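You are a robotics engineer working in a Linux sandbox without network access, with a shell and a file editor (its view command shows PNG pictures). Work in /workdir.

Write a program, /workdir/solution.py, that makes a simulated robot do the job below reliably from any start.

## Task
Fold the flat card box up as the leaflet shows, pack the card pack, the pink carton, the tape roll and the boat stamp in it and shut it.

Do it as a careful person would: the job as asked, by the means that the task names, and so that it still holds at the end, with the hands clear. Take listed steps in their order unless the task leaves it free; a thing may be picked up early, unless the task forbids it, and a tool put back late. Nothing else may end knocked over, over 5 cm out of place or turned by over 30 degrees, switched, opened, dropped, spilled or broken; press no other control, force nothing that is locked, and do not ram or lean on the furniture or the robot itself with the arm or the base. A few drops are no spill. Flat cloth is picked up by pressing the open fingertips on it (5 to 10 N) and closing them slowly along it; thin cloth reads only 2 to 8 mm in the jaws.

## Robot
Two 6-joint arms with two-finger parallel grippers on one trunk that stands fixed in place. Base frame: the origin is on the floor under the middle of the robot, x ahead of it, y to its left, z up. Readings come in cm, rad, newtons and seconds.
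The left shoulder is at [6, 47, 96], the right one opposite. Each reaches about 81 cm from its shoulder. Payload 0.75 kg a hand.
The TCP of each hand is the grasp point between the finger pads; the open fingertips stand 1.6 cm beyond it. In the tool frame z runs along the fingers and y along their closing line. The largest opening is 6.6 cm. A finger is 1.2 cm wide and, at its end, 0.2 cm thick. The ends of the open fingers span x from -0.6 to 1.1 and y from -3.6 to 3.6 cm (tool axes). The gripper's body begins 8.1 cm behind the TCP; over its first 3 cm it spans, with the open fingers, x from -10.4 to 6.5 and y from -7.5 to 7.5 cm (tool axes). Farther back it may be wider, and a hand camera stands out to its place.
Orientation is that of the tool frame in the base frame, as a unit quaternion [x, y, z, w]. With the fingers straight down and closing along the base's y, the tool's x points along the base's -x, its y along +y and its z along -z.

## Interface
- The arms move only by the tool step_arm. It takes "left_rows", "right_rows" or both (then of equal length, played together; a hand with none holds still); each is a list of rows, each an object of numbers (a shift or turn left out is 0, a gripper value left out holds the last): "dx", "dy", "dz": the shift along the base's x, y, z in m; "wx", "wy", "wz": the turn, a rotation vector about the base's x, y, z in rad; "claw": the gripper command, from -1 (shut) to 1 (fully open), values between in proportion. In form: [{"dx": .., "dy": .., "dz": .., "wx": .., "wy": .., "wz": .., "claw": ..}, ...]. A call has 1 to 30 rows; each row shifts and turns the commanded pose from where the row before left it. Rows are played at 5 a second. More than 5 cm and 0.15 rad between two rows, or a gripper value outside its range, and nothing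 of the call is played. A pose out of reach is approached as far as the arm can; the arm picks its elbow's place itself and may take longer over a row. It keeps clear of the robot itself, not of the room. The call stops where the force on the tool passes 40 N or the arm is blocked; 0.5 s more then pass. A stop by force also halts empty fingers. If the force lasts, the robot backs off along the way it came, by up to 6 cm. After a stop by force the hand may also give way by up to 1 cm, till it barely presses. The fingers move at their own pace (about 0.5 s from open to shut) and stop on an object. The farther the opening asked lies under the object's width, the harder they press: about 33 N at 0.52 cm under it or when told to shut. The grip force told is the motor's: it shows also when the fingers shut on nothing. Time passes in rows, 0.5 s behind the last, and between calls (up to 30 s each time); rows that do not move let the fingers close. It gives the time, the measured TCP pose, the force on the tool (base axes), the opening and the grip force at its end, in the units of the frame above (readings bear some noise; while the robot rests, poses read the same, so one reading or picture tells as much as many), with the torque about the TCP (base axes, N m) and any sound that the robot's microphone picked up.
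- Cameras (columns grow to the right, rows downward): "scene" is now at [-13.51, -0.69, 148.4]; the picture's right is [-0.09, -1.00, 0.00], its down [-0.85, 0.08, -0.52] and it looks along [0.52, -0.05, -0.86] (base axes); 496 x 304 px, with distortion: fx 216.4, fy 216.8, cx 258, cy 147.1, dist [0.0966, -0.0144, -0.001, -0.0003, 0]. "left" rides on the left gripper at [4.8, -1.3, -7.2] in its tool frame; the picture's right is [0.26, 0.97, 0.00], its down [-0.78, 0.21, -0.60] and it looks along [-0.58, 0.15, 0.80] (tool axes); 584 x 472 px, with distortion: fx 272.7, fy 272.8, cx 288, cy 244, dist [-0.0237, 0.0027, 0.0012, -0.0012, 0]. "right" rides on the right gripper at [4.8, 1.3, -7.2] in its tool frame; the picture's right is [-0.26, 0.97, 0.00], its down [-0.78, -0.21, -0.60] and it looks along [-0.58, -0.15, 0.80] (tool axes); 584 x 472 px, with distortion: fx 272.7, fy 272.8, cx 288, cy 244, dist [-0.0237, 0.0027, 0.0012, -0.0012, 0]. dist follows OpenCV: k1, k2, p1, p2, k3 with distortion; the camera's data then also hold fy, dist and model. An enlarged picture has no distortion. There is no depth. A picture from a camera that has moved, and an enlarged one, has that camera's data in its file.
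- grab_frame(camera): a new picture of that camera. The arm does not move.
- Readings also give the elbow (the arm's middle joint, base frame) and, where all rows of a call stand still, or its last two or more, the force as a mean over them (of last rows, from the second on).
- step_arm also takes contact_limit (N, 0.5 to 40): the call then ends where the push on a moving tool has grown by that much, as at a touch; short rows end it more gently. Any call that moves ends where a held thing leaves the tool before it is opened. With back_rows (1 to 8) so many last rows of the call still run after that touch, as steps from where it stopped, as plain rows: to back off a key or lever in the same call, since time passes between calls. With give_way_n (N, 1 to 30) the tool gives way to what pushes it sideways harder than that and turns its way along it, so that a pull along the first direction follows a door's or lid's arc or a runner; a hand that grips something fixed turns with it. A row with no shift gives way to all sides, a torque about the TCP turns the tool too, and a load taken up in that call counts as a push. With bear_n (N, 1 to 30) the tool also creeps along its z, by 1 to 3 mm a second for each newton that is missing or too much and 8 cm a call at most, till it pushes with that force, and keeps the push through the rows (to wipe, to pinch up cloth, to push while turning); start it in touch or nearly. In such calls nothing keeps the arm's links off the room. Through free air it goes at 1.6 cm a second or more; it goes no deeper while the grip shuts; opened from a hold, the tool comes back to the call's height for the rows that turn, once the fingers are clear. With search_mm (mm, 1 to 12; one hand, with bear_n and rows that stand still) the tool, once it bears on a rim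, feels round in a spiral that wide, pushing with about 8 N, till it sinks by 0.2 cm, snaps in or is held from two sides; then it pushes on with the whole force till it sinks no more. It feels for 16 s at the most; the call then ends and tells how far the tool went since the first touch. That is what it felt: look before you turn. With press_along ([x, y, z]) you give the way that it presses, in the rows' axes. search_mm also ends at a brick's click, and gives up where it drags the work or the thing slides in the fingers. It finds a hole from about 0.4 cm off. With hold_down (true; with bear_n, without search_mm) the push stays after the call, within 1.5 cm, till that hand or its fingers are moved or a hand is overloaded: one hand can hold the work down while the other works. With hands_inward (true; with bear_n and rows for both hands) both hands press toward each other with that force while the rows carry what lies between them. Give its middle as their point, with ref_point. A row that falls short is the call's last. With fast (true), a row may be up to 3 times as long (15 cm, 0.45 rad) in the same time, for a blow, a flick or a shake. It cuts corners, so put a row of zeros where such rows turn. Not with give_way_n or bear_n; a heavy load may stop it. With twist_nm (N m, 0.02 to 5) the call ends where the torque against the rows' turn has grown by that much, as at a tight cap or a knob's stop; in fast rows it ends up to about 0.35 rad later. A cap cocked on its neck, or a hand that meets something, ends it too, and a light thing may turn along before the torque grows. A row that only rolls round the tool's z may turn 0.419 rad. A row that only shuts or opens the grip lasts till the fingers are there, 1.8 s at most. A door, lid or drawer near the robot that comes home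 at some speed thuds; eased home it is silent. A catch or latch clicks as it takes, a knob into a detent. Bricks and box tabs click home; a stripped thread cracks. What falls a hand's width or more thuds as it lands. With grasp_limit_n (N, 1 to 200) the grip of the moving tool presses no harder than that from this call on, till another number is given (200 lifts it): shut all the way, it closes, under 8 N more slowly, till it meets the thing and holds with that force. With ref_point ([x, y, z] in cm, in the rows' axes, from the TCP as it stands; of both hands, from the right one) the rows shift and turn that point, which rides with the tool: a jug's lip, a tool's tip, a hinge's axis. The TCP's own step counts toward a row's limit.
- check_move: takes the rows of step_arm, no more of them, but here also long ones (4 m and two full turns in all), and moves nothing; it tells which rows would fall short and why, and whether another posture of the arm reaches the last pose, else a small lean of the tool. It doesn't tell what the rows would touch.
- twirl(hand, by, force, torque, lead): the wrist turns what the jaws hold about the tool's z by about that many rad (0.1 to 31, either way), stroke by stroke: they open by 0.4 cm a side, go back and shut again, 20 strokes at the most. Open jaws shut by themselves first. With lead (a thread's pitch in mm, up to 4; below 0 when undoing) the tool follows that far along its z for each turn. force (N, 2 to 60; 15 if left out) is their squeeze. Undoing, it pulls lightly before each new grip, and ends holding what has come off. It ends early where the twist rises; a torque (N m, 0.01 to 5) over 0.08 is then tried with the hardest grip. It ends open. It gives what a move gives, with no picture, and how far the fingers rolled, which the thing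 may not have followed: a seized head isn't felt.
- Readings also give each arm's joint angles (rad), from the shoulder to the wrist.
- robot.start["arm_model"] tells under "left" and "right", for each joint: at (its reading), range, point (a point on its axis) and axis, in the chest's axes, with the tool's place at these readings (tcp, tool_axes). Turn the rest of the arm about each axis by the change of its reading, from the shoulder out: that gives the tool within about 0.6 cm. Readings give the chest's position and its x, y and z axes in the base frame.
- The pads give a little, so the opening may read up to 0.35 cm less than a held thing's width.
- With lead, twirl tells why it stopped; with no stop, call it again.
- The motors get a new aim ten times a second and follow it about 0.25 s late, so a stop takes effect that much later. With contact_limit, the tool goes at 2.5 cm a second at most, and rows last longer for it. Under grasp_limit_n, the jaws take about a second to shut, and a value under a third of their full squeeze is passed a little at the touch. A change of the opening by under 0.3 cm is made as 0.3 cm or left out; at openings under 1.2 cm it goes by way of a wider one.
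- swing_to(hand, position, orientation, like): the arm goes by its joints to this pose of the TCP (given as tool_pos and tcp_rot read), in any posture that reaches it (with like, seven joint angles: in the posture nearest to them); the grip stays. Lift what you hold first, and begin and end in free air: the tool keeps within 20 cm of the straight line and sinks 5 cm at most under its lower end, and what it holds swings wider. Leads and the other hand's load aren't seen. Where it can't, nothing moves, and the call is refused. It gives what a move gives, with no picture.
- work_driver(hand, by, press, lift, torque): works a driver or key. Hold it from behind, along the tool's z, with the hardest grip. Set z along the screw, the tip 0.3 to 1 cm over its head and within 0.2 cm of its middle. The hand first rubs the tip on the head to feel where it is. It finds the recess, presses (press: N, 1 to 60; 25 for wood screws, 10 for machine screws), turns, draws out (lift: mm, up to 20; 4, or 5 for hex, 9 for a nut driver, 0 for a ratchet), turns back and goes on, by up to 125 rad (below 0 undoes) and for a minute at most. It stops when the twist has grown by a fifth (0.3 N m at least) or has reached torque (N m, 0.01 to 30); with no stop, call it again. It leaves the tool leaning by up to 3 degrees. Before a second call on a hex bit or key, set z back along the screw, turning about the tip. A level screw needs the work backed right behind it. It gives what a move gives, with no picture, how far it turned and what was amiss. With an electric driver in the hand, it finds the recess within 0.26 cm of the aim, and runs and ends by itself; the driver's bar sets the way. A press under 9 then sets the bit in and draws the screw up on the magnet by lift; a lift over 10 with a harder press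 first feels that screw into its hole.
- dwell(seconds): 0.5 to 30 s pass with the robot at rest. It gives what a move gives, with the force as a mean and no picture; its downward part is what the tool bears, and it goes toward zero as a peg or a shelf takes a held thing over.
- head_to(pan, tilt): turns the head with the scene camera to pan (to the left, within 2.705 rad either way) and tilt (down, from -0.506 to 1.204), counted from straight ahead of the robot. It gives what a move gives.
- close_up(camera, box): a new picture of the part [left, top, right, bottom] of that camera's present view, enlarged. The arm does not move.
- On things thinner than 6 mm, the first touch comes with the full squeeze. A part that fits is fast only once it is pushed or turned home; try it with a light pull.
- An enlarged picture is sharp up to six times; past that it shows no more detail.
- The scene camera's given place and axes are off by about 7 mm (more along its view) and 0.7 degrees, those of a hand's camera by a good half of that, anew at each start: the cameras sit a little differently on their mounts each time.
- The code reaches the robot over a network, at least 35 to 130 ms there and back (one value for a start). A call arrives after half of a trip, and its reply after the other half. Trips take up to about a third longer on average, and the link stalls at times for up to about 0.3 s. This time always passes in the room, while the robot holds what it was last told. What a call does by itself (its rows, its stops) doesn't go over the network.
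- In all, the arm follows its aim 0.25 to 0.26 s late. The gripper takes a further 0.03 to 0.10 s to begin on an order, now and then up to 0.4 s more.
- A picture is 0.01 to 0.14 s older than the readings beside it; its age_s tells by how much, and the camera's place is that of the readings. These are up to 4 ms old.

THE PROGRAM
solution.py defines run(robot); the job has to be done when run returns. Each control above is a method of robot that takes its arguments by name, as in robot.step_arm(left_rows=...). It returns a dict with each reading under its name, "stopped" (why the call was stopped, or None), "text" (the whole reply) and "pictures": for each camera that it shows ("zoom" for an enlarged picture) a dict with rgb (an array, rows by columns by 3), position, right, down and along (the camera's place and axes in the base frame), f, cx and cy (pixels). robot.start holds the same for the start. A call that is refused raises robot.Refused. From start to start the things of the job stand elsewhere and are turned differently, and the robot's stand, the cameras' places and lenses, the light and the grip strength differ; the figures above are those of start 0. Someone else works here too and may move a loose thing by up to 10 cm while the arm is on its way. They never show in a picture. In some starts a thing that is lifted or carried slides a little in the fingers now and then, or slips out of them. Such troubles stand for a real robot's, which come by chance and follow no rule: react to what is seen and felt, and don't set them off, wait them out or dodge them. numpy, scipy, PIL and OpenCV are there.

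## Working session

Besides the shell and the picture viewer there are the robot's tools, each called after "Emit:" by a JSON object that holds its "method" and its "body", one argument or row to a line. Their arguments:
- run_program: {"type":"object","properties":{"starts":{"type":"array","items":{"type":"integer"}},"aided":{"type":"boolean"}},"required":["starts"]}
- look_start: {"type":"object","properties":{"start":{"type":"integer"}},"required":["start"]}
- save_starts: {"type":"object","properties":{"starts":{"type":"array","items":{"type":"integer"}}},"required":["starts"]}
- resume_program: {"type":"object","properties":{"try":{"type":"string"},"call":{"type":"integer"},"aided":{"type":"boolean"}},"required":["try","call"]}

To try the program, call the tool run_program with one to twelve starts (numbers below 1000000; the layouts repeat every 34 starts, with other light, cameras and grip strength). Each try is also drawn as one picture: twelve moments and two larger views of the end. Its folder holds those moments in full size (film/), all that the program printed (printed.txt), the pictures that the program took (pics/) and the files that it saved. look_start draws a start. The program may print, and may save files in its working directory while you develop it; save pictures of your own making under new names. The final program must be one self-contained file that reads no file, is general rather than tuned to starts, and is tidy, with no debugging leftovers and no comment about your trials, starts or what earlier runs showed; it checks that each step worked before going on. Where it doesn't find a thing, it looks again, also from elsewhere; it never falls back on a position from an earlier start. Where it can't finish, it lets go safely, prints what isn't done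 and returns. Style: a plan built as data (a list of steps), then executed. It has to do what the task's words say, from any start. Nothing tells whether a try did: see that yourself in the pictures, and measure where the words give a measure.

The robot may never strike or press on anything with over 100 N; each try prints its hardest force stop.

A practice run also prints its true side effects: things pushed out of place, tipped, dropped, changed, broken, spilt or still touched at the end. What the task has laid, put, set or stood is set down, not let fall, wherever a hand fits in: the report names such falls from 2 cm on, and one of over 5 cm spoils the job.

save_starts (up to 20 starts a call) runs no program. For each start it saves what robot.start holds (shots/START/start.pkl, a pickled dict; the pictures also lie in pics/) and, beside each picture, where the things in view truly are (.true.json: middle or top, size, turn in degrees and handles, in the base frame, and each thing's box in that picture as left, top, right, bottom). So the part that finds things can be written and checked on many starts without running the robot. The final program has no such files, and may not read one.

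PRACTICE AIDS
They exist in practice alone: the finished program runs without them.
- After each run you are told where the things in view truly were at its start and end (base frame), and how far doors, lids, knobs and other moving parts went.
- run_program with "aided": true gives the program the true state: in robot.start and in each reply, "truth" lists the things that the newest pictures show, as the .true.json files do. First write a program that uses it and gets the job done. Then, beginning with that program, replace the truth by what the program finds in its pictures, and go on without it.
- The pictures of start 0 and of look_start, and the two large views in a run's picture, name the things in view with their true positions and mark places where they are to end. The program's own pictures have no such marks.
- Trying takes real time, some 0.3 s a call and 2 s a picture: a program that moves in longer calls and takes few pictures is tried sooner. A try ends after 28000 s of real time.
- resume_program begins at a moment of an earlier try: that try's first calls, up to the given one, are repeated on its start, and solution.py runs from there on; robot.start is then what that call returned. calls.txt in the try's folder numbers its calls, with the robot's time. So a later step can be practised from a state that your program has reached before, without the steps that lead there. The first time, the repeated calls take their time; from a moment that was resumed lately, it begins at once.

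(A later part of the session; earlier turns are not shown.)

```bash
cd /workdir; cat dev/steps.py
```

```text
# ---------------------------------------------------------------- the steps

def slide(bot, goal):
    """Both hands bear on the flat blank and draw it over the table."""
    box, ways = bot.box, {}
    states = [box.moved(box.middle + (goal.middle - box.middle) * t, box.yaw + wrapped(goal.yaw - box.yaw) * t) for t in np.linspace(0, 1, 15)]
    for hand, spot, spin in ((bot.left, (-2, 16), 0), (bot.right, (4, 0), 120)):
        ways[hand] = [at(point, natural(hand, point, spin)) for state in states for point in [state.point("floor", *spot, CARD / 2)]]
        hover(hand, ways[hand][0], box)
    confirm(bot)
    draw(bot, ways, 6)


def carry(bot, goal):
    """One hand takes a raised wall and leads the box by it, all the way or as far as it easily can."""
    box, options = bot.box, []
    states, keep = passage(bot, box, goal.middle, goal.yaw), Keep([box], PANELS)
    for count in range(len(states), 1, -1):
        undone = 0.7 * (len(states) - count) / (len(states) - 1)
        if any(option[0] < undone + 0.1 for option in options):
            break
        options += [(cost + crowding(swept, bot.other(hand).balls) + undone, hand, make(*setting))
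                    for hand in bot.hands for name in SIDES if box.angles[name] > 35 for make in [wall_stroke(name, -1, states[:count])]
                    for cost, setting, swept in rate(hand, make, skews(40), keep)[:1]]
    if not options:
        raise Trouble("there is no room to move the box")
    cost, hand, way = min(options, key=lambda option: option[0])
    log('   carry', hand.side, '%.2f' % cost, len(way) - 4, len(states))  # dbg
    hover(hand, way[0], box)
    confirm(bot)
    alight(hand, way[0])
    seize(hand, way[1:3])
    lead(hand, way[3:])
    rise(hand)


def pinned(hand, make, settings, keep, box, panel, spots, pin_keep=None):
    """Choose a stroke and a hold for the other hand, set the hold, and bring the hand to the stroke's start."""
    holder, hold = hand.bot.other(hand), pin_stroke(box, panel)
    cost, setting, spot = best_pair(rate(hand, make, settings, keep), rate(holder, hold, pin_settings(spots), pin_keep or Keep([box])))
    yield cost
    way, (spot,) = make(*setting), hold(*spot)
    hover(hand, way[0], box)
    hover(holder, spot, box)
    confirm(hand.bot)
    pin(holder, spot)
    alight(hand, way[0])
    return way


def start_side(bot, box):
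    way = yield from pinned(bot.right, start_stroke(box), skews(30), Keep([box], PANELS), box, "floor", [(0, -2, 4), (0, 2, 5), (0.02, -6, 4)])
    lead(bot.right, way[1:])
    rise(bot.right)
    rise(bot.left)


def start_left_side(bot, box):
    """The left side stays pinned to the table while the rest is turned up by the right side."""
    angle = box.angles["right side"]
    up = [hinged(box, "left side", a).folded({"right side": angle - a * 0.1}) for a in (0, 10, 20, 30, 40, 48, 55, 61, 52, 43, 34)]
    down = [hinged(box, "left side", a) for a in (24, 12, 0)]
    way = yield from pinned(bot.right, wall_stroke("right side", -1.5, up + down), skews(40), Keep([box], PANELS), box, "left side",
                 [(0, -10.4, v) for v in (0, 4, -4)], Keep(up[:9:2], ("floor",)))
    seize(bot.right, way[1:3])
    lead(bot.right, way[3:2 + len(up)], 1.5)
    shot(bot)  # dbg
    rise(bot.left)
    lead(bot.right, way[2 + len(up):], 1.5)
    rise(bot.right)


def press_side(bot, box, side, name):
    hand = getattr(bot, side)
    sign = 1 if "left" in name else -1
    settings = [(abs(skew) / 100 + abs(last - 20) / 200 + abs(first - 25) / 200 + abs(along) / 100, (along, first, last, skew, flip))
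                for along in (-3, 0, 3) for first in (15, 30) for last in (10, 25) for skew in range(-30, 31, 15) for flip in (1, -1)]
    way = yield from pinned(hand, press_stroke(box, name, 4.33), settings, Keep([box], PANELS), box, "floor",
                    [(0, sign * 3, v) for v in (-4, 0, 4)])
    out = box.hinge(name)[1]
    urge(hand, way[1:])
    bear(hand, 27, unit(-UP - 0.4 * out), PRESSES(side))
    shot(bot)  # dbg
    p, R = hand.pose
    lead(hand, [(p + UP * z + out * x, R, 4.0) for x, z in ((1, 3), (3, 5), (3, 9))], 2.0, True)
    rise(bot.other(hand))


def ear_spots(name):
    u, v = (-1 if "right" in name else 1), (1 if "front" in name else -1)
    return [(0, u * a, v * b) for a, b in ((4, 3), (0, 3), (4, -2))] + [(0.05, u * a, v * b) for a, b in ((5, 10), (0, 10), (5, 14))]


EAR_SETTINGS = [(abs(skew) / 100 + abs(last) / 100, (skew, last, flip))
                for skew in range(-10, 41, 10) for last in (-10, 0, 10) for flip in (1, -1)]


def fold_ear(bot, box, side, name):
    hand = getattr(bot, side)
    way = yield from pinned(hand, ear_stroke(box, name), EAR_SETTINGS, Keep([box], (name, PANELS[name][0])), box, "floor", ear_spots(name))
    urge(hand, way[1:-4], 0.03)
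    ease(hand)
    lead(hand, way[-4:-2])
    lead(hand, way[-2:], 1.5)
    rise(hand, 3)
    rise(bot.other(hand))


PUSH_SETTINGS = [(abs(skew - 20) / 100 + abs(first - 40) / 100, (4, first, skew, flip)) for first in (30, 40) for skew in (10, 20, 30) for flip in (1, -1)]
HOIST_SETTINGS = [(abs(skew - 30) / 200, (along, skew, flip)) for along in (0, -2) for skew in (25, 35, 45) for flip in (1, -1)]
ROLL_SETTINGS = [(abs(skew - 20) / 100 + last / 150, (4, last, skew, flip)) for last in (0, 15) for skew in (10, 20, 30) for flip in (1, -1)]
ROLL_SPOTS = [(abs(v) / 30 + abs(u) / 40, u, v) for u in (-3, 0) for v in (0, 2)]
CLICK_SETTINGS = [(abs(u + 4) / 30 + tilt / 200 + abs(np.sin(np.radians(spin))) / 5, (u, tilt, toward, spin))
                  for u in (-6, -5, -4, -3) for tilt in (10, 18, 26, 35) for toward in (150, 180, 210) for spin in range(0, 360, 30)]


def at_front(bot, box, make, settings):
    """The left hand pins the floor for a stroke of the right one at the front wall."""
    return pinned(bot.right, make, settings, Keep([front_at(box, (0, 0, 0))], ("right front ear",)), box, "floor", ROLL_SPOTS)


def push_front(bot, box, stroke):
    way = yield from at_front(bot, box, stroke(box), PUSH_SETTINGS)
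    urge(bot.right, way[1:-3], 0.04)
    ease(bot.right)
    lead(bot.right, way[-3:])
    rise(bot.right, 8, UP)
    rise(bot.left)


def hoist_front(bot, box):
    way = yield from at_front(bot, box, hoist_stroke(box), HOIST_SETTINGS)
    seize(bot.right, way[1:3])
    urge(bot.right, way[3:-4], 0.03)
    ease(bot.right)
    lead(bot.right, way[-4:])
    rise(bot.right, 3)
    rise(bot.left)


def pinch_wall(hand, way):
    """With the inner finger low down, shut the jaws on both plies of the front wall; tells whether they have them."""
    for _ in range(2):
        ease(hand)
        urge(hand, way[:1], 0.02)
        ease(hand)
        knead(hand, way[1:])
        if 0.55 < hand.opening < 1.15:
            return True
    return False


def lock_tabs(bot, box):
    """The left hand bears on the wall's top while the right one's jaws work the tabs to and fro over their slots."""
    left, right = bot.hands
    V = box.axes[:, 1]
    bear(right, 4, hold_down=True)
    for _ in range(2):
        rise(left, 6, UP)
        rolled = Box(box.middle + V * ((right.pose[0] - box.middle) @ V + 6.38), box.axes, dict(box.angles, **dict.fromkeys(FRONT, 90)))
        press = click_stroke(rolled)
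        spot, _ = press(*choose(left, press, CLICK_SETTINGS, Keep([rolled], PANELS)))
        log('   press', *CHOSE)  # dbg
        hover(left, spot, rolled, 3)
        pin(left, spot, 13)
        ease(right)
        p, R = right.pose
        for width in (1.25, 0, 2.2, 0, 1.6, 0):
            knead(right, [(p, R, width)], 3)
            if bot.clicks >= 2:
                return


def roll_front(bot, box):
    """The right hand rolls the wall and pinches its tabs over their slots; the left one presses them home."""
    left, right = bot.hands
    way = yield from at_front(bot, box, roll_stroke(box), ROLL_SETTINGS)
    urge(right, way[1:-3], 0.04)
    if pinch_wall(right, way[-3:]):
        lock_tabs(bot, box)
    rise(left, 6, UP)
    p, R = right.pose
    knead(right, [(p + UP * z, R, 2.5 if bot.clicks >= 2 else OPEN) for z in (0.3, 5)])
    rise(right, 3)


FLOOR_SPOTS = [(abs(v - 2) / 40, u, v) for u in (-3, 0, 3) for v in (-2, 0, 2, 4)]
LIFT_SETTINGS = [(abs(skew) / 100 + abs(along) / 50, (along, skew, flip)) for along in (-3, 0, 3) for skew in range(-45, 46, 15) for flip in (1, -1)]


def bend_settings(name):
    if "wing" in name:
        sign = 1 if "right" in name else -1
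        return [(abs(skew - 65) / 100 + abs(lid) / 100, (-1.7 * sign, skew * sign, flip, lid))
                for skew in (45, 55, 65, 75) for flip in (1, -1) for lid in (0, 20)]
    return [(abs(skew) / 200 + abs(lid) / 100, (along, skew, flip, lid))
            for along in (-3, 0, 3) for skew in range(-60, 61, 15) for flip in (1, -1) for lid in (0, -20)]


def in_air(bot, hand, box, make, settings):
    holder, hold = bot.other(hand), pin_stroke(box, "floor")
    cost, setting, spot = best_pair(rate(hand, make, settings, Keep([box], PANELS)), rate(holder, hold, pin_settings(FLOOR_SPOTS), Keep([box])))
    yield cost
    way = make(*setting)
    travel(hand, backed(way[0], 2), box)
    hover(holder, hold(*spot)[0], box)
    confirm(bot)
    pin(holder, hold(*spot)[0])
    settle(hand, way[0])
    knead(hand, way[1:-2])
    shot(bot)  # dbg
    lead(hand, way[-2:], 1.2)
    rise(hand, 3)
    rise(holder)


def raise_back(bot, box):
    """One hand tips the tray so that the other can take the lid's end."""
    slope = box.angles["back wall"] + 0.72 * box.angles["lid"]
    tilt = max(0, 38 - slope) * 0.55
    tip = wall_stroke("front wall", 0, [tipped(box, tilt * share) for share in (0, 0.5, 1, 0.5, 0)])
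    lift, keep = lift_stroke(box, np.clip(slope, 38, 60)), Keep([box], PANELS)
    cost, held, lifted = best_pair(rate(bot.right, tip, skews(40), keep), rate(bot.left, lift, LIFT_SETTINGS, keep))
    yield cost
    hold, way = tip(*held), lift(*lifted)
    travel(bot.left, backed(way[0], 2), box)
    hover(bot.right, hold[0], box)
    confirm(bot)
    settle(bot.left, way[0])
    alight(bot.right, hold[0])
    seize(bot.right, hold[1:3])
    urge(bot.right, hold[3:5], 0.04)
    shot(bot)  # dbg
    lead(bot.left, way[:2], 1.5)
    ease(bot.right)
    lead(bot.right, hold[5:7])
    seize(bot.left, way[2:3])
    knead(bot.left, way[3:-2], 1)
    lead(bot.left, way[-2:], 1.5)
    lead(bot.right, hold[7:])
    rise(bot.right)


def bend(bot, box, side, name, last):
    return in_air(bot, getattr(bot, side), box, bend_stroke(box, name, last), bend_settings(name))


def pinch_settings(name):
    if "wing" in name:
        sign = 1 if "right" in name else -1
        return [(abs(skew - 80) / 100, (-1.7 * sign, skew * sign, flip, 3.2, 0)) for skew in (60, 70, 80, 90) for flip in (1, -1)]
    return [(abs(skew) / 200 + (upright - 70) / 100, (along, skew, flip, 3.6, upright))
            for along in (-3, 0, 3) for skew in range(-45, 46, 15) for flip in (1, -1) for upright in (70, 80, 90)]


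def crease(bot, box, side, name):
    return in_air(bot, getattr(bot, side), box, pinch_stroke(box, name), pinch_settings(name))


LID_SETTINGS = [(abs(skew) / 100, (0, skew, flip)) for skew in range(-30, 31, 15) for flip in (1, -1)]
FENCE_SETTINGS = [(abs(lean - 45) / 100 + u / 30, (u, lean, flip)) for u in (0, 1.5) for lean in (25, 35, 45, 55) for flip in (1, -1)]
TUCK_SETTINGS = [(abs(skew) / 100 + abs(lean - 26) / 100, (0, lean, skew, flip)) for lean in (19, 26, 33) for skew in range(-30, 31, 15) for flip in (1, -1)]


def shut(bot, box):
    """The left hand brings the lid half over and backs it; the right one holds the box meanwhile, and then tucks the flap in."""
    left, right = bot.hands
    half, flat = box.folded(HALF_SHUT), Keep([box.folded({"back wall": 0, "lid": 0})], PANELS)
    swung = Keep([half.folded({"lid": lid}) for lid in (20, 45, 66)], PANELS)
    cost, pushed, fenced = best_pair(rate(left, lid_stroke(box), LID_SETTINGS, flat), rate(right, fence_stroke(box), FENCE_SETTINGS, swung))
    log('   first', *CHOSE)  # dbg
    more, _, tucked = best_pair(rate(left, back_stroke(half), [(0, pushed)], flat), rate(right, tuck_stroke(half), TUCK_SETTINGS, Keep([half], PANELS)))
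    yield max(cost, more)
    way, fence = lid_stroke(box)(*pushed), fence_stroke(box)(*fenced)
    travel(left, way[0], box)
    hover(right, fence[0], box, 4)
    confirm(bot)
    settle(right, fence[0])
    settle(right, fence[1])
    settle(left, way[0])
    knead(left, way[1:-3], 1)
    half = glance(bot, half)
    urge(left, lid_stroke(half)(*pushed)[-3:], 0.03)
    half = glance(bot, half)
    rise(right, 5, -right.pose[1][:, 2])
    travel(right, tuck_stroke(half)(*tucked)[0], half)
    half = glance(bot, half)
    way, front = back_stroke(half)(*pushed), tuck_stroke(half)(*tucked)
    settle(right, front[1])
    urge_both(bot, way[:-2], front[2:])
    shot(bot)  # dbg
    urge(left, way[-2:-1])
    ease(right)
    rise(right, 6, -right.pose[1][:, 2])
    urge(left, way[-1:])
    shot(bot)  # dbg
    ease(left)
    rise(left)


LID_SPOTS = [(abs(u) / 30, u, 21.3) for u in (0, 3)]


def press_lid(bot, box):
    """The fingertips push the lid's front home."""
    box = box.folded({"back wall": 90, "lid": 90})
    press = pin_stroke(box, "lid")
    spot, = press(*choose(bot.right, press, pin_settings(LID_SPOTS), Keep([box], PANELS)))
    yield 0
    spot = shifted((*spot[:2], 2.0), UP * CARD)
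    hover(bot.right, spot, bot.box)
    confirm(bot)
    alight(bot.right, shifted(spot, UP * 2))
    bear(bot.right, 10)
    shot(bot)  # dbg
    bot.done.add("lid")
    rise(bot.right)


def drag(bot, hand, good, shift, others=()):
    make = drag_stroke(hand, good, shift)
    way = make(*choose(hand, make, drag_settings(good), Keep([bot.box], goods=others)))
    log('   drag', shift, *CHOSE)  # dbg
    hover(hand, way[0], bot.box, 4)
    draw(bot, {hand: way}, 4)


def set_down(hand, pose):
    """Lower a held thing till it is at the pose or rests on something, and open the jaws."""
    held = (*pose[:2], 0.0)
    lead(hand, [shifted(held, UP * 2.4)], 2.0, True)
    settle(hand, shifted(held, UP * 2.2))
    for height in (1.5, 0.8, 0.3, -0.1):
        lead(hand, [shifted(held, UP * height)])
        if hand.pose[0][2] - hand.aim[0][2] > 0.5:
            break
    ease(hand)
    knead(hand, [(*hand.pose, pose[2])], 3)


def pack(bot, box, name):
    """Put a thing at its place in the box; one that is out of easy reach is first drawn nearer."""
    yield 0
    keep = Keep([box], PANELS)
    for _ in range(3):
        good = find_good(bot, name)
        options = [(cost, hand, setting) for hand in bot.hands
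                   for cost, setting, _ in rate(hand, take_stroke(good, box), take_settings(name), keep)[:1]]
        hand = min(bot.hands, key=lambda hand: np.linalg.norm(hand.arm.shoulder - good.foot))
        toward = (hand.arm.shoulder - good.foot) * (1, 1, 0)
        far = np.linalg.norm(toward) - 57.5
        log('   options', [(round(c, 2), h.side, s) for c, h, s in options], far)  # dbg
        if far < 2 or any(cost < 0.7 for cost, _, _ in options):
            break
        drag(bot, hand, good, unit(toward) * far)
    if not options:
        raise Trouble(f"there is no room to take the {name}")
    _, hand, setting = min(options, key=lambda option: option[0])
    travel(hand, take_stroke(good, box)(*setting)[0], box)
    good = seen_again(hand, good)
    way = take_stroke(good, box)(*setting)
    alight(hand, way[1])
    knead(hand, [(*way[1][:2], 0.0)], 3)
    if abs(hand.opening - good.width(setting[0])) > 0.5:
        raise Trouble(f"the {name} isn't in the jaws")
    over = [(*pose[:2], 0.0) for pose in way[2:-2]]
    lead(hand, over, 2.0, True)
    try:
        confirm(bot)
    except Trouble:
        lead(hand, over[::-1], 2.0, True)
        set_down(hand, way[1])
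        raise
    set_down(hand, way[-2])
    lead(hand, way[-1:], 1.5, True)
    seen_again(hand, Good(name, box.point("floor", *GOODS[name][1], CARD / 2), good.yaw + spin_to_place(good, box, *setting)))
    bot.done.add(name)


def move_board(bot, place):
    """The right hand draws the board to a place, with its fingertips between the goods."""
    park(bot)
    find_board(bot)
    others = [find_good(bot, name) for name in GOODS if name not in bot.done]
    drag(bot, bot.right, bot.board, place - bot.board.foot, others)
    park(bot)
    note_room(bot)
    find_board(bot)


def board_place(bot, boxes, cost):
    """Of the places on the table to which the board has a way clear of these boxes, the one with the least cost."""
    board, taken = bot.board, np.vstack([box.dots() for box in boxes])[:, :2]
    dots, there = board.dots(), cdist(bot.board.dots()[:, :2], bot.box.dots()[:, :2]).min()
    places = sorted(grid(board.foot, 20, 1.0, TABLE).reshape(-1, 3), key=cost)
    for place in places:
        if place @ bot.inward - bot.edge > 6 and cdist((dots + place - board.foot)[:, :2], taken).min() > 1.5 and all(
                cdist((dots + (place - board.foot) * t)[:, :2], bot.box.dots()[:, :2]).min() > min(1, there - 0.1) for t in (0.25, 0.5, 0.75)):
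            return place
    raise Trouble("there is no room for the board")


def board_reach(bot, place):
    return np.linalg.norm((place - bot.right.arm.shoulder)[:2])


def fetch_board(bot, box):
    yield 0
    find_board(bot)
    move_board(bot, board_place(bot, [box], lambda place: max(52, board_reach(bot, place)) + 0.2 * np.linalg.norm(place - bot.board.foot)))


def return_board(bot, _):
    yield 0
    move_board(bot, bot.board_home.foot)


def board_is_home(bot):
    return np.linalg.norm(bot.board.foot - bot.board_home.foot) < 2
```

```bash
cd /workdir; cat dev/fold.py
```

```text
# ---------------------------------------------------------------- strokes: the poses of a hand, given the box

def grip_pose(box, name, along, reach, width, skew, flip, off=0.0):
    """Jaws about a panel, the tips `reach` from its crease and `off` to its outer side."""
    c, out, normal = box.hinge(name)
    axis = cross(out, normal)
    F = about(axis, box.angles[name])
    R = F @ about(normal, skew) @ frame(-out, normal * flip)
    return at(c + axis * along + F @ (out * reach - normal * off), R, width)


def backed(pose, by):
    return shifted(pose, -by * pose[1][:, 2])


def pin_stroke(box, name):
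    def make(u, v, tilt, toward, spin):
        return [at(box.point(name, u, v, CARD / 2), leaning(heading(spin), heading(toward) * tilt))]
    return make


def pin_settings(spots):
    leans = [(0, 0)] + [(tilt, toward) for tilt in (15, 30) for toward in range(0, 360, 45)]
    return [(cost + tilt / 150, (u, v, tilt, toward, spin))
            for cost, u, v in spots for tilt, toward in leans for spin in range(0, 360, 45)]


def skews(limit, step=10):
    return [(abs(skew) / 100, (skew, flip)) for skew in range(-limit, limit + 1, step) for flip in (1, -1)]


def start_stroke(box):
    """Take the overhanging right front ear in the jaws and turn the right side up by it."""
    def make(skew, flip):
        def pose(angle, width, off=0.0):
            return grip_pose(box.folded({"right side": angle}), "right side", 9.0, 1.6, width, skew, flip, off)
        return [backed(pose(45, 6, 2), 4), pose(45, 6, 2), pose(45, 2.5, 0.6), pose(45, 0)] + \
               [pose(angle, 0) for angle in (60, 75, 90, 100, 85, 70, 52)] + [pose(52, 3), backed(pose(52, 3), 5)]
    return make


def wall_stroke(name, along, boxes, reach=2.0):
    """Take a wall in the jaws, lead it through these states of the box and let go."""
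    def make(skew, flip):
        def pose(box, width):
            low = np.clip((75 - box.angles[name]) / 25, 0, 1)
            return grip_pose(box, name, along, reach, width, skew, flip, -0.33 if name == "front wall" else -0.22 * low * width)
        return [backed(pose(boxes[0], 3), 4), pose(boxes[0], 3)] + [pose(box, 0) for box in boxes] + \
               [pose(boxes[-1], 2), backed(pose(boxes[-1], 2), 5)]
    return make


def hinged(box, name, by):
    """The box with that panel left where it is and all the rest turned up about its crease."""
    c, out, normal = box.hinge(name)
    F = about(cross(out, normal), -by)
    return Box(c + F @ (box.middle - c), F @ box.axes, dict(box.angles, **{name: box.angles[name] + by}))


def press_stroke(box, name, length):
    """One finger pad pushes a raised panel over, and its tip lays it flat."""
    c, out, normal = box.hinge(name)
    axis, start = cross(out, normal), box.angles[name] - 8

    def make(along, first, last, skew, flip):
        def pose(angle):
            lean = np.interp(angle, [45, 110], [first, last])
            L, F = about(axis, -lean), about(axis, angle)
            way = L @ -normal if angle < 90 - lean else F @ -out
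            edge = c + axis * along + F @ (out * length - normal * CARD / 2)
            point = edge + way * min(np.interp(angle, [40, 70], [1.3, 0.9]), (edge[2] - TABLE - 0.45) / max(0.1, -way[2]))
            return at(point, L @ about(out, skew) @ frame(-normal, out * flip), 4.0, flip)
        poses = [pose(angle) for angle in np.linspace(start, 136, int((136 - start) / 12) + 2)]
        return [shifted(poses[0], out * 1.2)] + poses
    return make


def ear_stroke(box, name):
    """One fingertip drags an ear round, low down so that the side wall stays up; then the jaws pinch the two together."""
    crease, out = PANELS[name][1:3]
    inward, out, up = box.axes @ (-np.sign(crease[0]), 0, 0), box.axes @ out, box.axes[:, 2]
    foot, radius = box.point("floor", np.sign(crease[0]) * HALF_U, crease[1]), 4.1 if "front" in name else 3.4
    spin = cross(out, inward)

    def make(skew, last, flip):
        def pose(angle):
            late, F = np.interp(angle, [48, 90], [0, 1]), about(spin, np.clip(angle, -25, 25))
            R = leaning(inward * flip, (1 - late) * F @ (skew * out - 31 * inward) + late * (skew * out - last * inward))
            width = np.interp(angle, [45, 90], [0, 6])
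            height = max(np.interp(angle, [0, 90], [1.1, 1.5]), 1.1 + width * flip * R[2, 1])
            return at(foot + radius * about(spin, angle) @ out + up * height, R, width, flip)
        first = min(box.angles[name], 100) - 30
        poses = [pose(angle) for angle in np.linspace(first, 130, int((130 - first) / 15) + 2)]
        return poses + [at(foot - out * 3.0 + inward * 0.3 + up * height, poses[-1][1], width) for height, width in ((1.6, 3.5), (1.6, 0.0), (1.6, 2.0), (6.6, 2.0))]
    return make


FRONT = ("front wall", "wall top", "inner wall")
# The wall's top is creased first, while the wall lies flat: a wall that stood up straight would push the ears in.
HEM = [(12, 8, 6), (15, 26, 10), (14, 45, 12), (6, 68, 12), (2, 86, 12), (0, 100, 12), (0, 70, 6), (0, 45, 3)]
HOIST = [(3, 66, 5), (20, 66, 5), (40, 57, 4), (54, 50, 2), (42, 52, 3), (30, 53, 3)]
STAND = [(30, 56, 2), (42, 58, 2), (54, 60, 2), (66, 62, 3), (77, 63, 3), (86, 64, 3), (68, 56, 2), (46, 50, 1)]
ROLL = [(56, 62, 2), (65, 70, 3), (74, 76, 5), (82, 80, 7), (86, 83, 10), (87, 85, 14), (88, 85, 19), (88, 86, 30), (88, 88, 42), (88, 88, 54)]


def front_at(box, angles):
    return box.folded(dict(zip(FRONT, angles)))


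def front_axes(box, lean, skew, flip):
    """Tool axes with the jaws across the front wall and the fingers pointing down and into the box."""
    U, V, W = box.axes.T
    return about(U, lean) @ about(V, skew) @ frame(-W, V * flip)


def hem_stroke(box):
    """The shut fingers get under the overhanging inner wall and push it up and over."""
    now = [box.angles[name] for name in FRONT]

    def make(u, first, skew, flip):
        def pose(angles):
            total, bent = sum(angles), front_at(box, angles)
            lean = np.interp(total, [26, 55, 75, 85], [first, 24, 14, 8])
            R, edge = front_axes(box, lean, skew, flip), bent.point("inner wall", u, -15.85, -CARD / 2)
            if total < 110 - lean:      # the card's edge lies on the finger's slanting back
                return at(edge + np.interp(total, [55, 85], [1.5, 1.8]) * R[:, 2] - 0.5 * flip * R[:, 1], R)
            return at(edge + 1.7 * bent.place("inner wall")[0][:, 1], R)
        poses, off = [pose(now)] + [pose(angles) for angles in HEM if sum(angles) > min(sum(now) + 8, 47)], -2.5 * box.axes[:, 1]
        return [shifted(poses[0], off)] + poses + [shifted(poses[-1], off / 2)]
    return make


def hoist_stroke(box):
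    """Take the slanting inner wall in the jaws and lift the front wall by it."""
    def make(along, skew, flip):
        def pose(state, width):
            return grip_pose(state, "inner wall", along, 2.2, width, skew, flip)
        last = pose(front_at(box, HOIST[-1]), 3)
        return [backed(pose(box, 3), 4), pose(box, 3), pose(box, 0)] + [pose(front_at(box, angles), 0) for angles in HOIST] + [last, backed(last, 4)]
    return make


def stand_stroke(box):
    """The shut fingers push the front wall upright by the foot of the inner wall, and let it spring back."""
    now = [box.angles[name] for name in FRONT]

    def make(u, first, skew, flip):
        def pose(angles):
            lean = np.interp(angles[0], [30, 80], [first, 25])
            return at(front_at(box, angles).point("inner wall", u, -12.5, -CARD / 2), front_axes(box, lean, skew, flip))
        poses, off = [pose(now)] + [pose(angles) for angles in STAND if angles[0] > min(now[0] + 4, 45)], -2.5 * box.axes[:, 1]
        return [shifted(poses[0], off)] + poses + [shifted(poses[-1], off / 2)]
    return make


def roll_stroke(box):
    """One finger pushes the inner wall over and down into the box; then the jaws pinch it to the front wall, low down."""
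    V, now = box.axes[:, 1], [box.angles[name] for name in FRONT]

    def make(u, last, skew, flip):
        def pose(angles):
            total, bent = sum(angles), front_at(box, angles)
            inset = np.interp(total, [140, 185, 192, 204, 218, 230], [1.7, 1.1, 0.95, 0.85, 0.6, 0.3])
            point = bent.point("inner wall", u, -15.85 + inset, -CARD / 2)
            R = front_axes(box, np.interp(total, [120, 160, 190], [27, last, 0]), skew, flip)
            return at(point, R, np.interp(total, [120, 170, 185, 192, 204, 218, 230], [0, 5.8, 5.4, 4.5, 4.2, 4.0, 3.6]), flip)

        def span(wall, width):
            """The jaws span a wall that is rolled already, the outer finger on its face."""
            point = box.folded({"front wall": wall}).point("front wall", u, -HALF_V - 3.1, -CARD / 2)
            return at(point, front_axes(box, 20, skew, flip), width, -flip)

        if now[1] + now[2] > 80:
            wide = shifted(span(now[0], OPEN), -V * 1.2)
            poses = [backed(wide, 4), wide] + [span(angle, OPEN) for angle in np.linspace(now[0], 88, 3)]
            poses += [backed(span(88, OPEN), 0.3), backed(span(88, 4.1), 0.3)] + [pose(angles) for angles in ROLL[-3:]]
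        else:
            poses = [shifted(pose(now), -V * 2.5), pose(now)] + [pose(angles) for angles in ROLL if sum(angles) > sum(now) + 8]
        return poses + [at(box.point("floor", u, v, 0.5), poses[-1][1], width) for v, width in ((-5.5, 3.0), (-5.95, 2.0), (-6.35, 0.0))]
    return make


def click_stroke(box):
    """The lower fingertip of the slightly open jaws comes down on the front wall's top; the second pose is where it strives to."""
    def make(u, tilt, toward, spin):
        R = leaning(heading(box.yaw + spin), heading(box.yaw + toward) * tilt)
        return [at(box.point("floor", u, -6.45, WALL + height), R, 1.2, -np.sign(R[2, 1])) for height in (0.35, -1.0)]
    return make


def tipped(box, by):
    """The box tipped forward over the foot of its front wall."""
    F, foot = about(box.axes[:, 0], by), box.point("floor", 0, -HALF_V)
    return Box(foot + F @ (box.middle - foot), F @ box.axes, box.angles)


def lift_stroke(box, first):
    """Take the raised lid's end in the jaws and stand the back wall up by it, pulling so that the lid stays straight."""
    def make(along, skew, flip):
        def pose(angle, width, pull=0.0):
            return grip_pose(box.folded({"back wall": angle, "lid": 0}), "lid", along, 10.3 + pull, width, skew, flip)
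        return [backed(pose(first, OPEN), 9), pose(first, OPEN), pose(first + 4, 0)] + \
               [pose(angle, 0, 0.7) for angle in (first + 10, 75, 88, 99)] + [pose(angle, 0, 0.3) for angle in (80, 65, 50)] + \
               [pose(50, 3), backed(pose(50, 3), 7)]
    return make


def bend_stroke(box, name, last):
    """Take a wing or the flap of the lid in the jaws, turn it about its crease and let it spring back."""
    def make(along, skew, flip, lid):
        def pose(angle, width):
            back = box.angles["back wall"] + lid * np.clip(angle / last, 0, 1)
            return grip_pose(box.folded({name: angle, "back wall": back}), name, along, 1.8, width, skew, flip)
        first, rest = box.angles[name], 0.565 * last - 2
        return [backed(pose(first, 4), 6), pose(first, 4)] + [pose(angle, 0) for angle in np.linspace(first, last, 8)] + \
               [pose(angle, 0) for angle in np.linspace(last, rest, 4)[1:]] + [pose(rest, 2), backed(pose(rest, 2), 6)]
    return make


def pinch_stroke(box, name):
    """One finger lies behind the lid, the other on the rim of a wing or the flap: shutting, they crease it sharply."""
    def make(along, skew, flip, behind, upright):
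        lift = max(0, upright - box.angles["back wall"] - box.angles["lid"])

        def pose(angle, wider, raised=1.0):
            c, out, normal = box.folded({key: box.angles[key] + raised * lift / 2 for key in ("back wall", "lid")}).hinge(name)
            axis = cross(out, normal)
            back = c + axis * along - out * behind - normal * CARD / 2
            span = c + axis * along + about(axis, angle) @ (out * 3.45 - normal * CARD / 2) - back
            tilt = np.degrees(np.arctan2(span @ out, span @ normal)) - 8 * np.cos(np.radians(skew))
            F = about(axis, -max(0, tilt - (1 - raised) * lift * (name == "lid flap")))
            R, width = F @ about(normal, skew) @ frame(-out, normal * flip), np.clip(span @ F @ normal + wider, 0, OPEN)
            return at(back - F @ normal * max(0, wider) / 2 * (1 - raised * (lift > 0)), R, width, -flip)
        first = box.angles[name]
        last = pose(175, -1)
        return [backed(pose(first, 1.4, 0), 6), pose(first, 1.4, 0), pose(first, 1.0, 0.5), pose(first, 0.6)] + \
               [pose(angle, -0.3) for angle in np.linspace(first + 5, 160, 7)] + [last, last] + \
               [pose(angle, 0) for angle in (160, 145, 130, 115, 100)] + [pose(90, 1.2, 0.5), backed(pose(90, 1.2, 0.5), 6)]
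    return make


HALF_SHUT = {"back wall": 90, "lid": 66}


def lid_axes(box, lean, skew, flip):
    """Tool axes with the jaws across the back wall and the fingers pointing down and toward the front."""
    return front_axes(box, -lean, 0, flip) @ about((0, 1, 0), skew)


def straddle(box, u, skew, flip, lid, behind=CARD / 2, below=0.9, width=5.9):
    """One fingertip is on the lid, the other behind the back wall and below its top."""
    slope = np.radians(90 - lid)
    lean = slope + np.arcsin((CARD / 2 - behind * np.sin(slope) + below * np.cos(slope)) / width)
    return at(box.point("floor", u, HALF_V + behind, WALL - below), lid_axes(box, np.degrees(lean), skew, flip), width, flip)


def lid_stroke(box):
    """The shut fingers push the lid up and half over; then the jaws open and come down astride its crease."""
    back, lid = box.angles["back wall"], box.angles["lid"]

    def make(u, skew, flip):
        def pose(back, lid, off=0.0):
            total = back + lid
            bent, v = box.folded({"back wall": back, "lid": lid}), 10.98 + np.interp(total, [70, 110], [10.3, 7.5])
            point = bent.point("lid", u, v, -np.interp(total, [45, 75], [1.3, 0.2]) - off)
            return at(point, lid_axes(box, np.interp(total, [110, 150], [50, 15]), skew, flip))
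        totals = [total for total in range(46, 157, 10) if total > min(back + lid + 4, 140)]
        backs = np.interp(totals, [min(back + lid, 114), 115, 130], [back, 80, 90])
        first = pose(back, lid, 1.2)
        return [backed(first, 6), first] + [pose(b, total - b) for b, total in zip(backs, totals)] + \
               [straddle(box, u, skew, flip, HALF_SHUT["lid"], *rear) for rear in ((1.5, -1.5, 6.3), (1.3, 0.7, OPEN), ())]
    return make


def fence_stroke(box):
    """Both fingertips come up to the front wall's face and keep the box from sliding."""
    U, V, W = box.axes.T

    def make(u, lean, flip):
        pose = at(box.point("floor", u, -HALF_V - 0.5, 3.0), about(U, lean) @ frame(-W, U * flip), 5.5)
        return [shifted(pose, -1.5 * V), pose]
    return make


def tuck_stages(box):
    """Angles of the lid and its flap, and the gap to the finger above the lid, from the half-shut box on."""
    lid = box.angles["back wall"] + box.angles["lid"] - 90
    stages = [(lid, 0, 2), (lid, 76, 1.6), (lid, 92, 1.1), (lid + 1, 104, 0.5)] + [(angle, 112, 0) for angle in np.linspace(lid + 3, 77, 3)]
    return [(lid, max(flap, box.angles["lid flap"]), gap) for lid, flap, gap in stages]


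def back_stroke(box):
    """One finger backs the back wall while the other follows the lid down."""
    def make(*setting):
        return [straddle(box, *setting, angle) for angle in [lid - 2 * (gap == 0) for lid, _, gap in tuck_stages(box)] + [81, 87]]
    return make


def tuck_stroke(box):
    """One fingertip bends the flap in while the other takes the lid down."""
    def make(u, lean, skew, flip):
        def pose(lid, flap, gap, off=0.0):
            bent, R = box.folded({"back wall": 90, "lid": lid, "lid flap": flap}), front_axes(box, lean + lid - 60, skew, flip)
            point, (corner, _, inward) = bent.point("lid flap", u, 25.35, -CARD / 2 - off), bent.hinge("lid flap")
            return at(point, R, ((point - corner) @ inward + CARD / 2 + gap) / (-flip * R[:, 1] @ inward), -flip)
        stages = tuck_stages(box)
        first = pose(*stages[0][:2], 3.5, 1.5)
        return [backed(first, 3), first] + [pose(*stage) for stage in stages]
    return make
```

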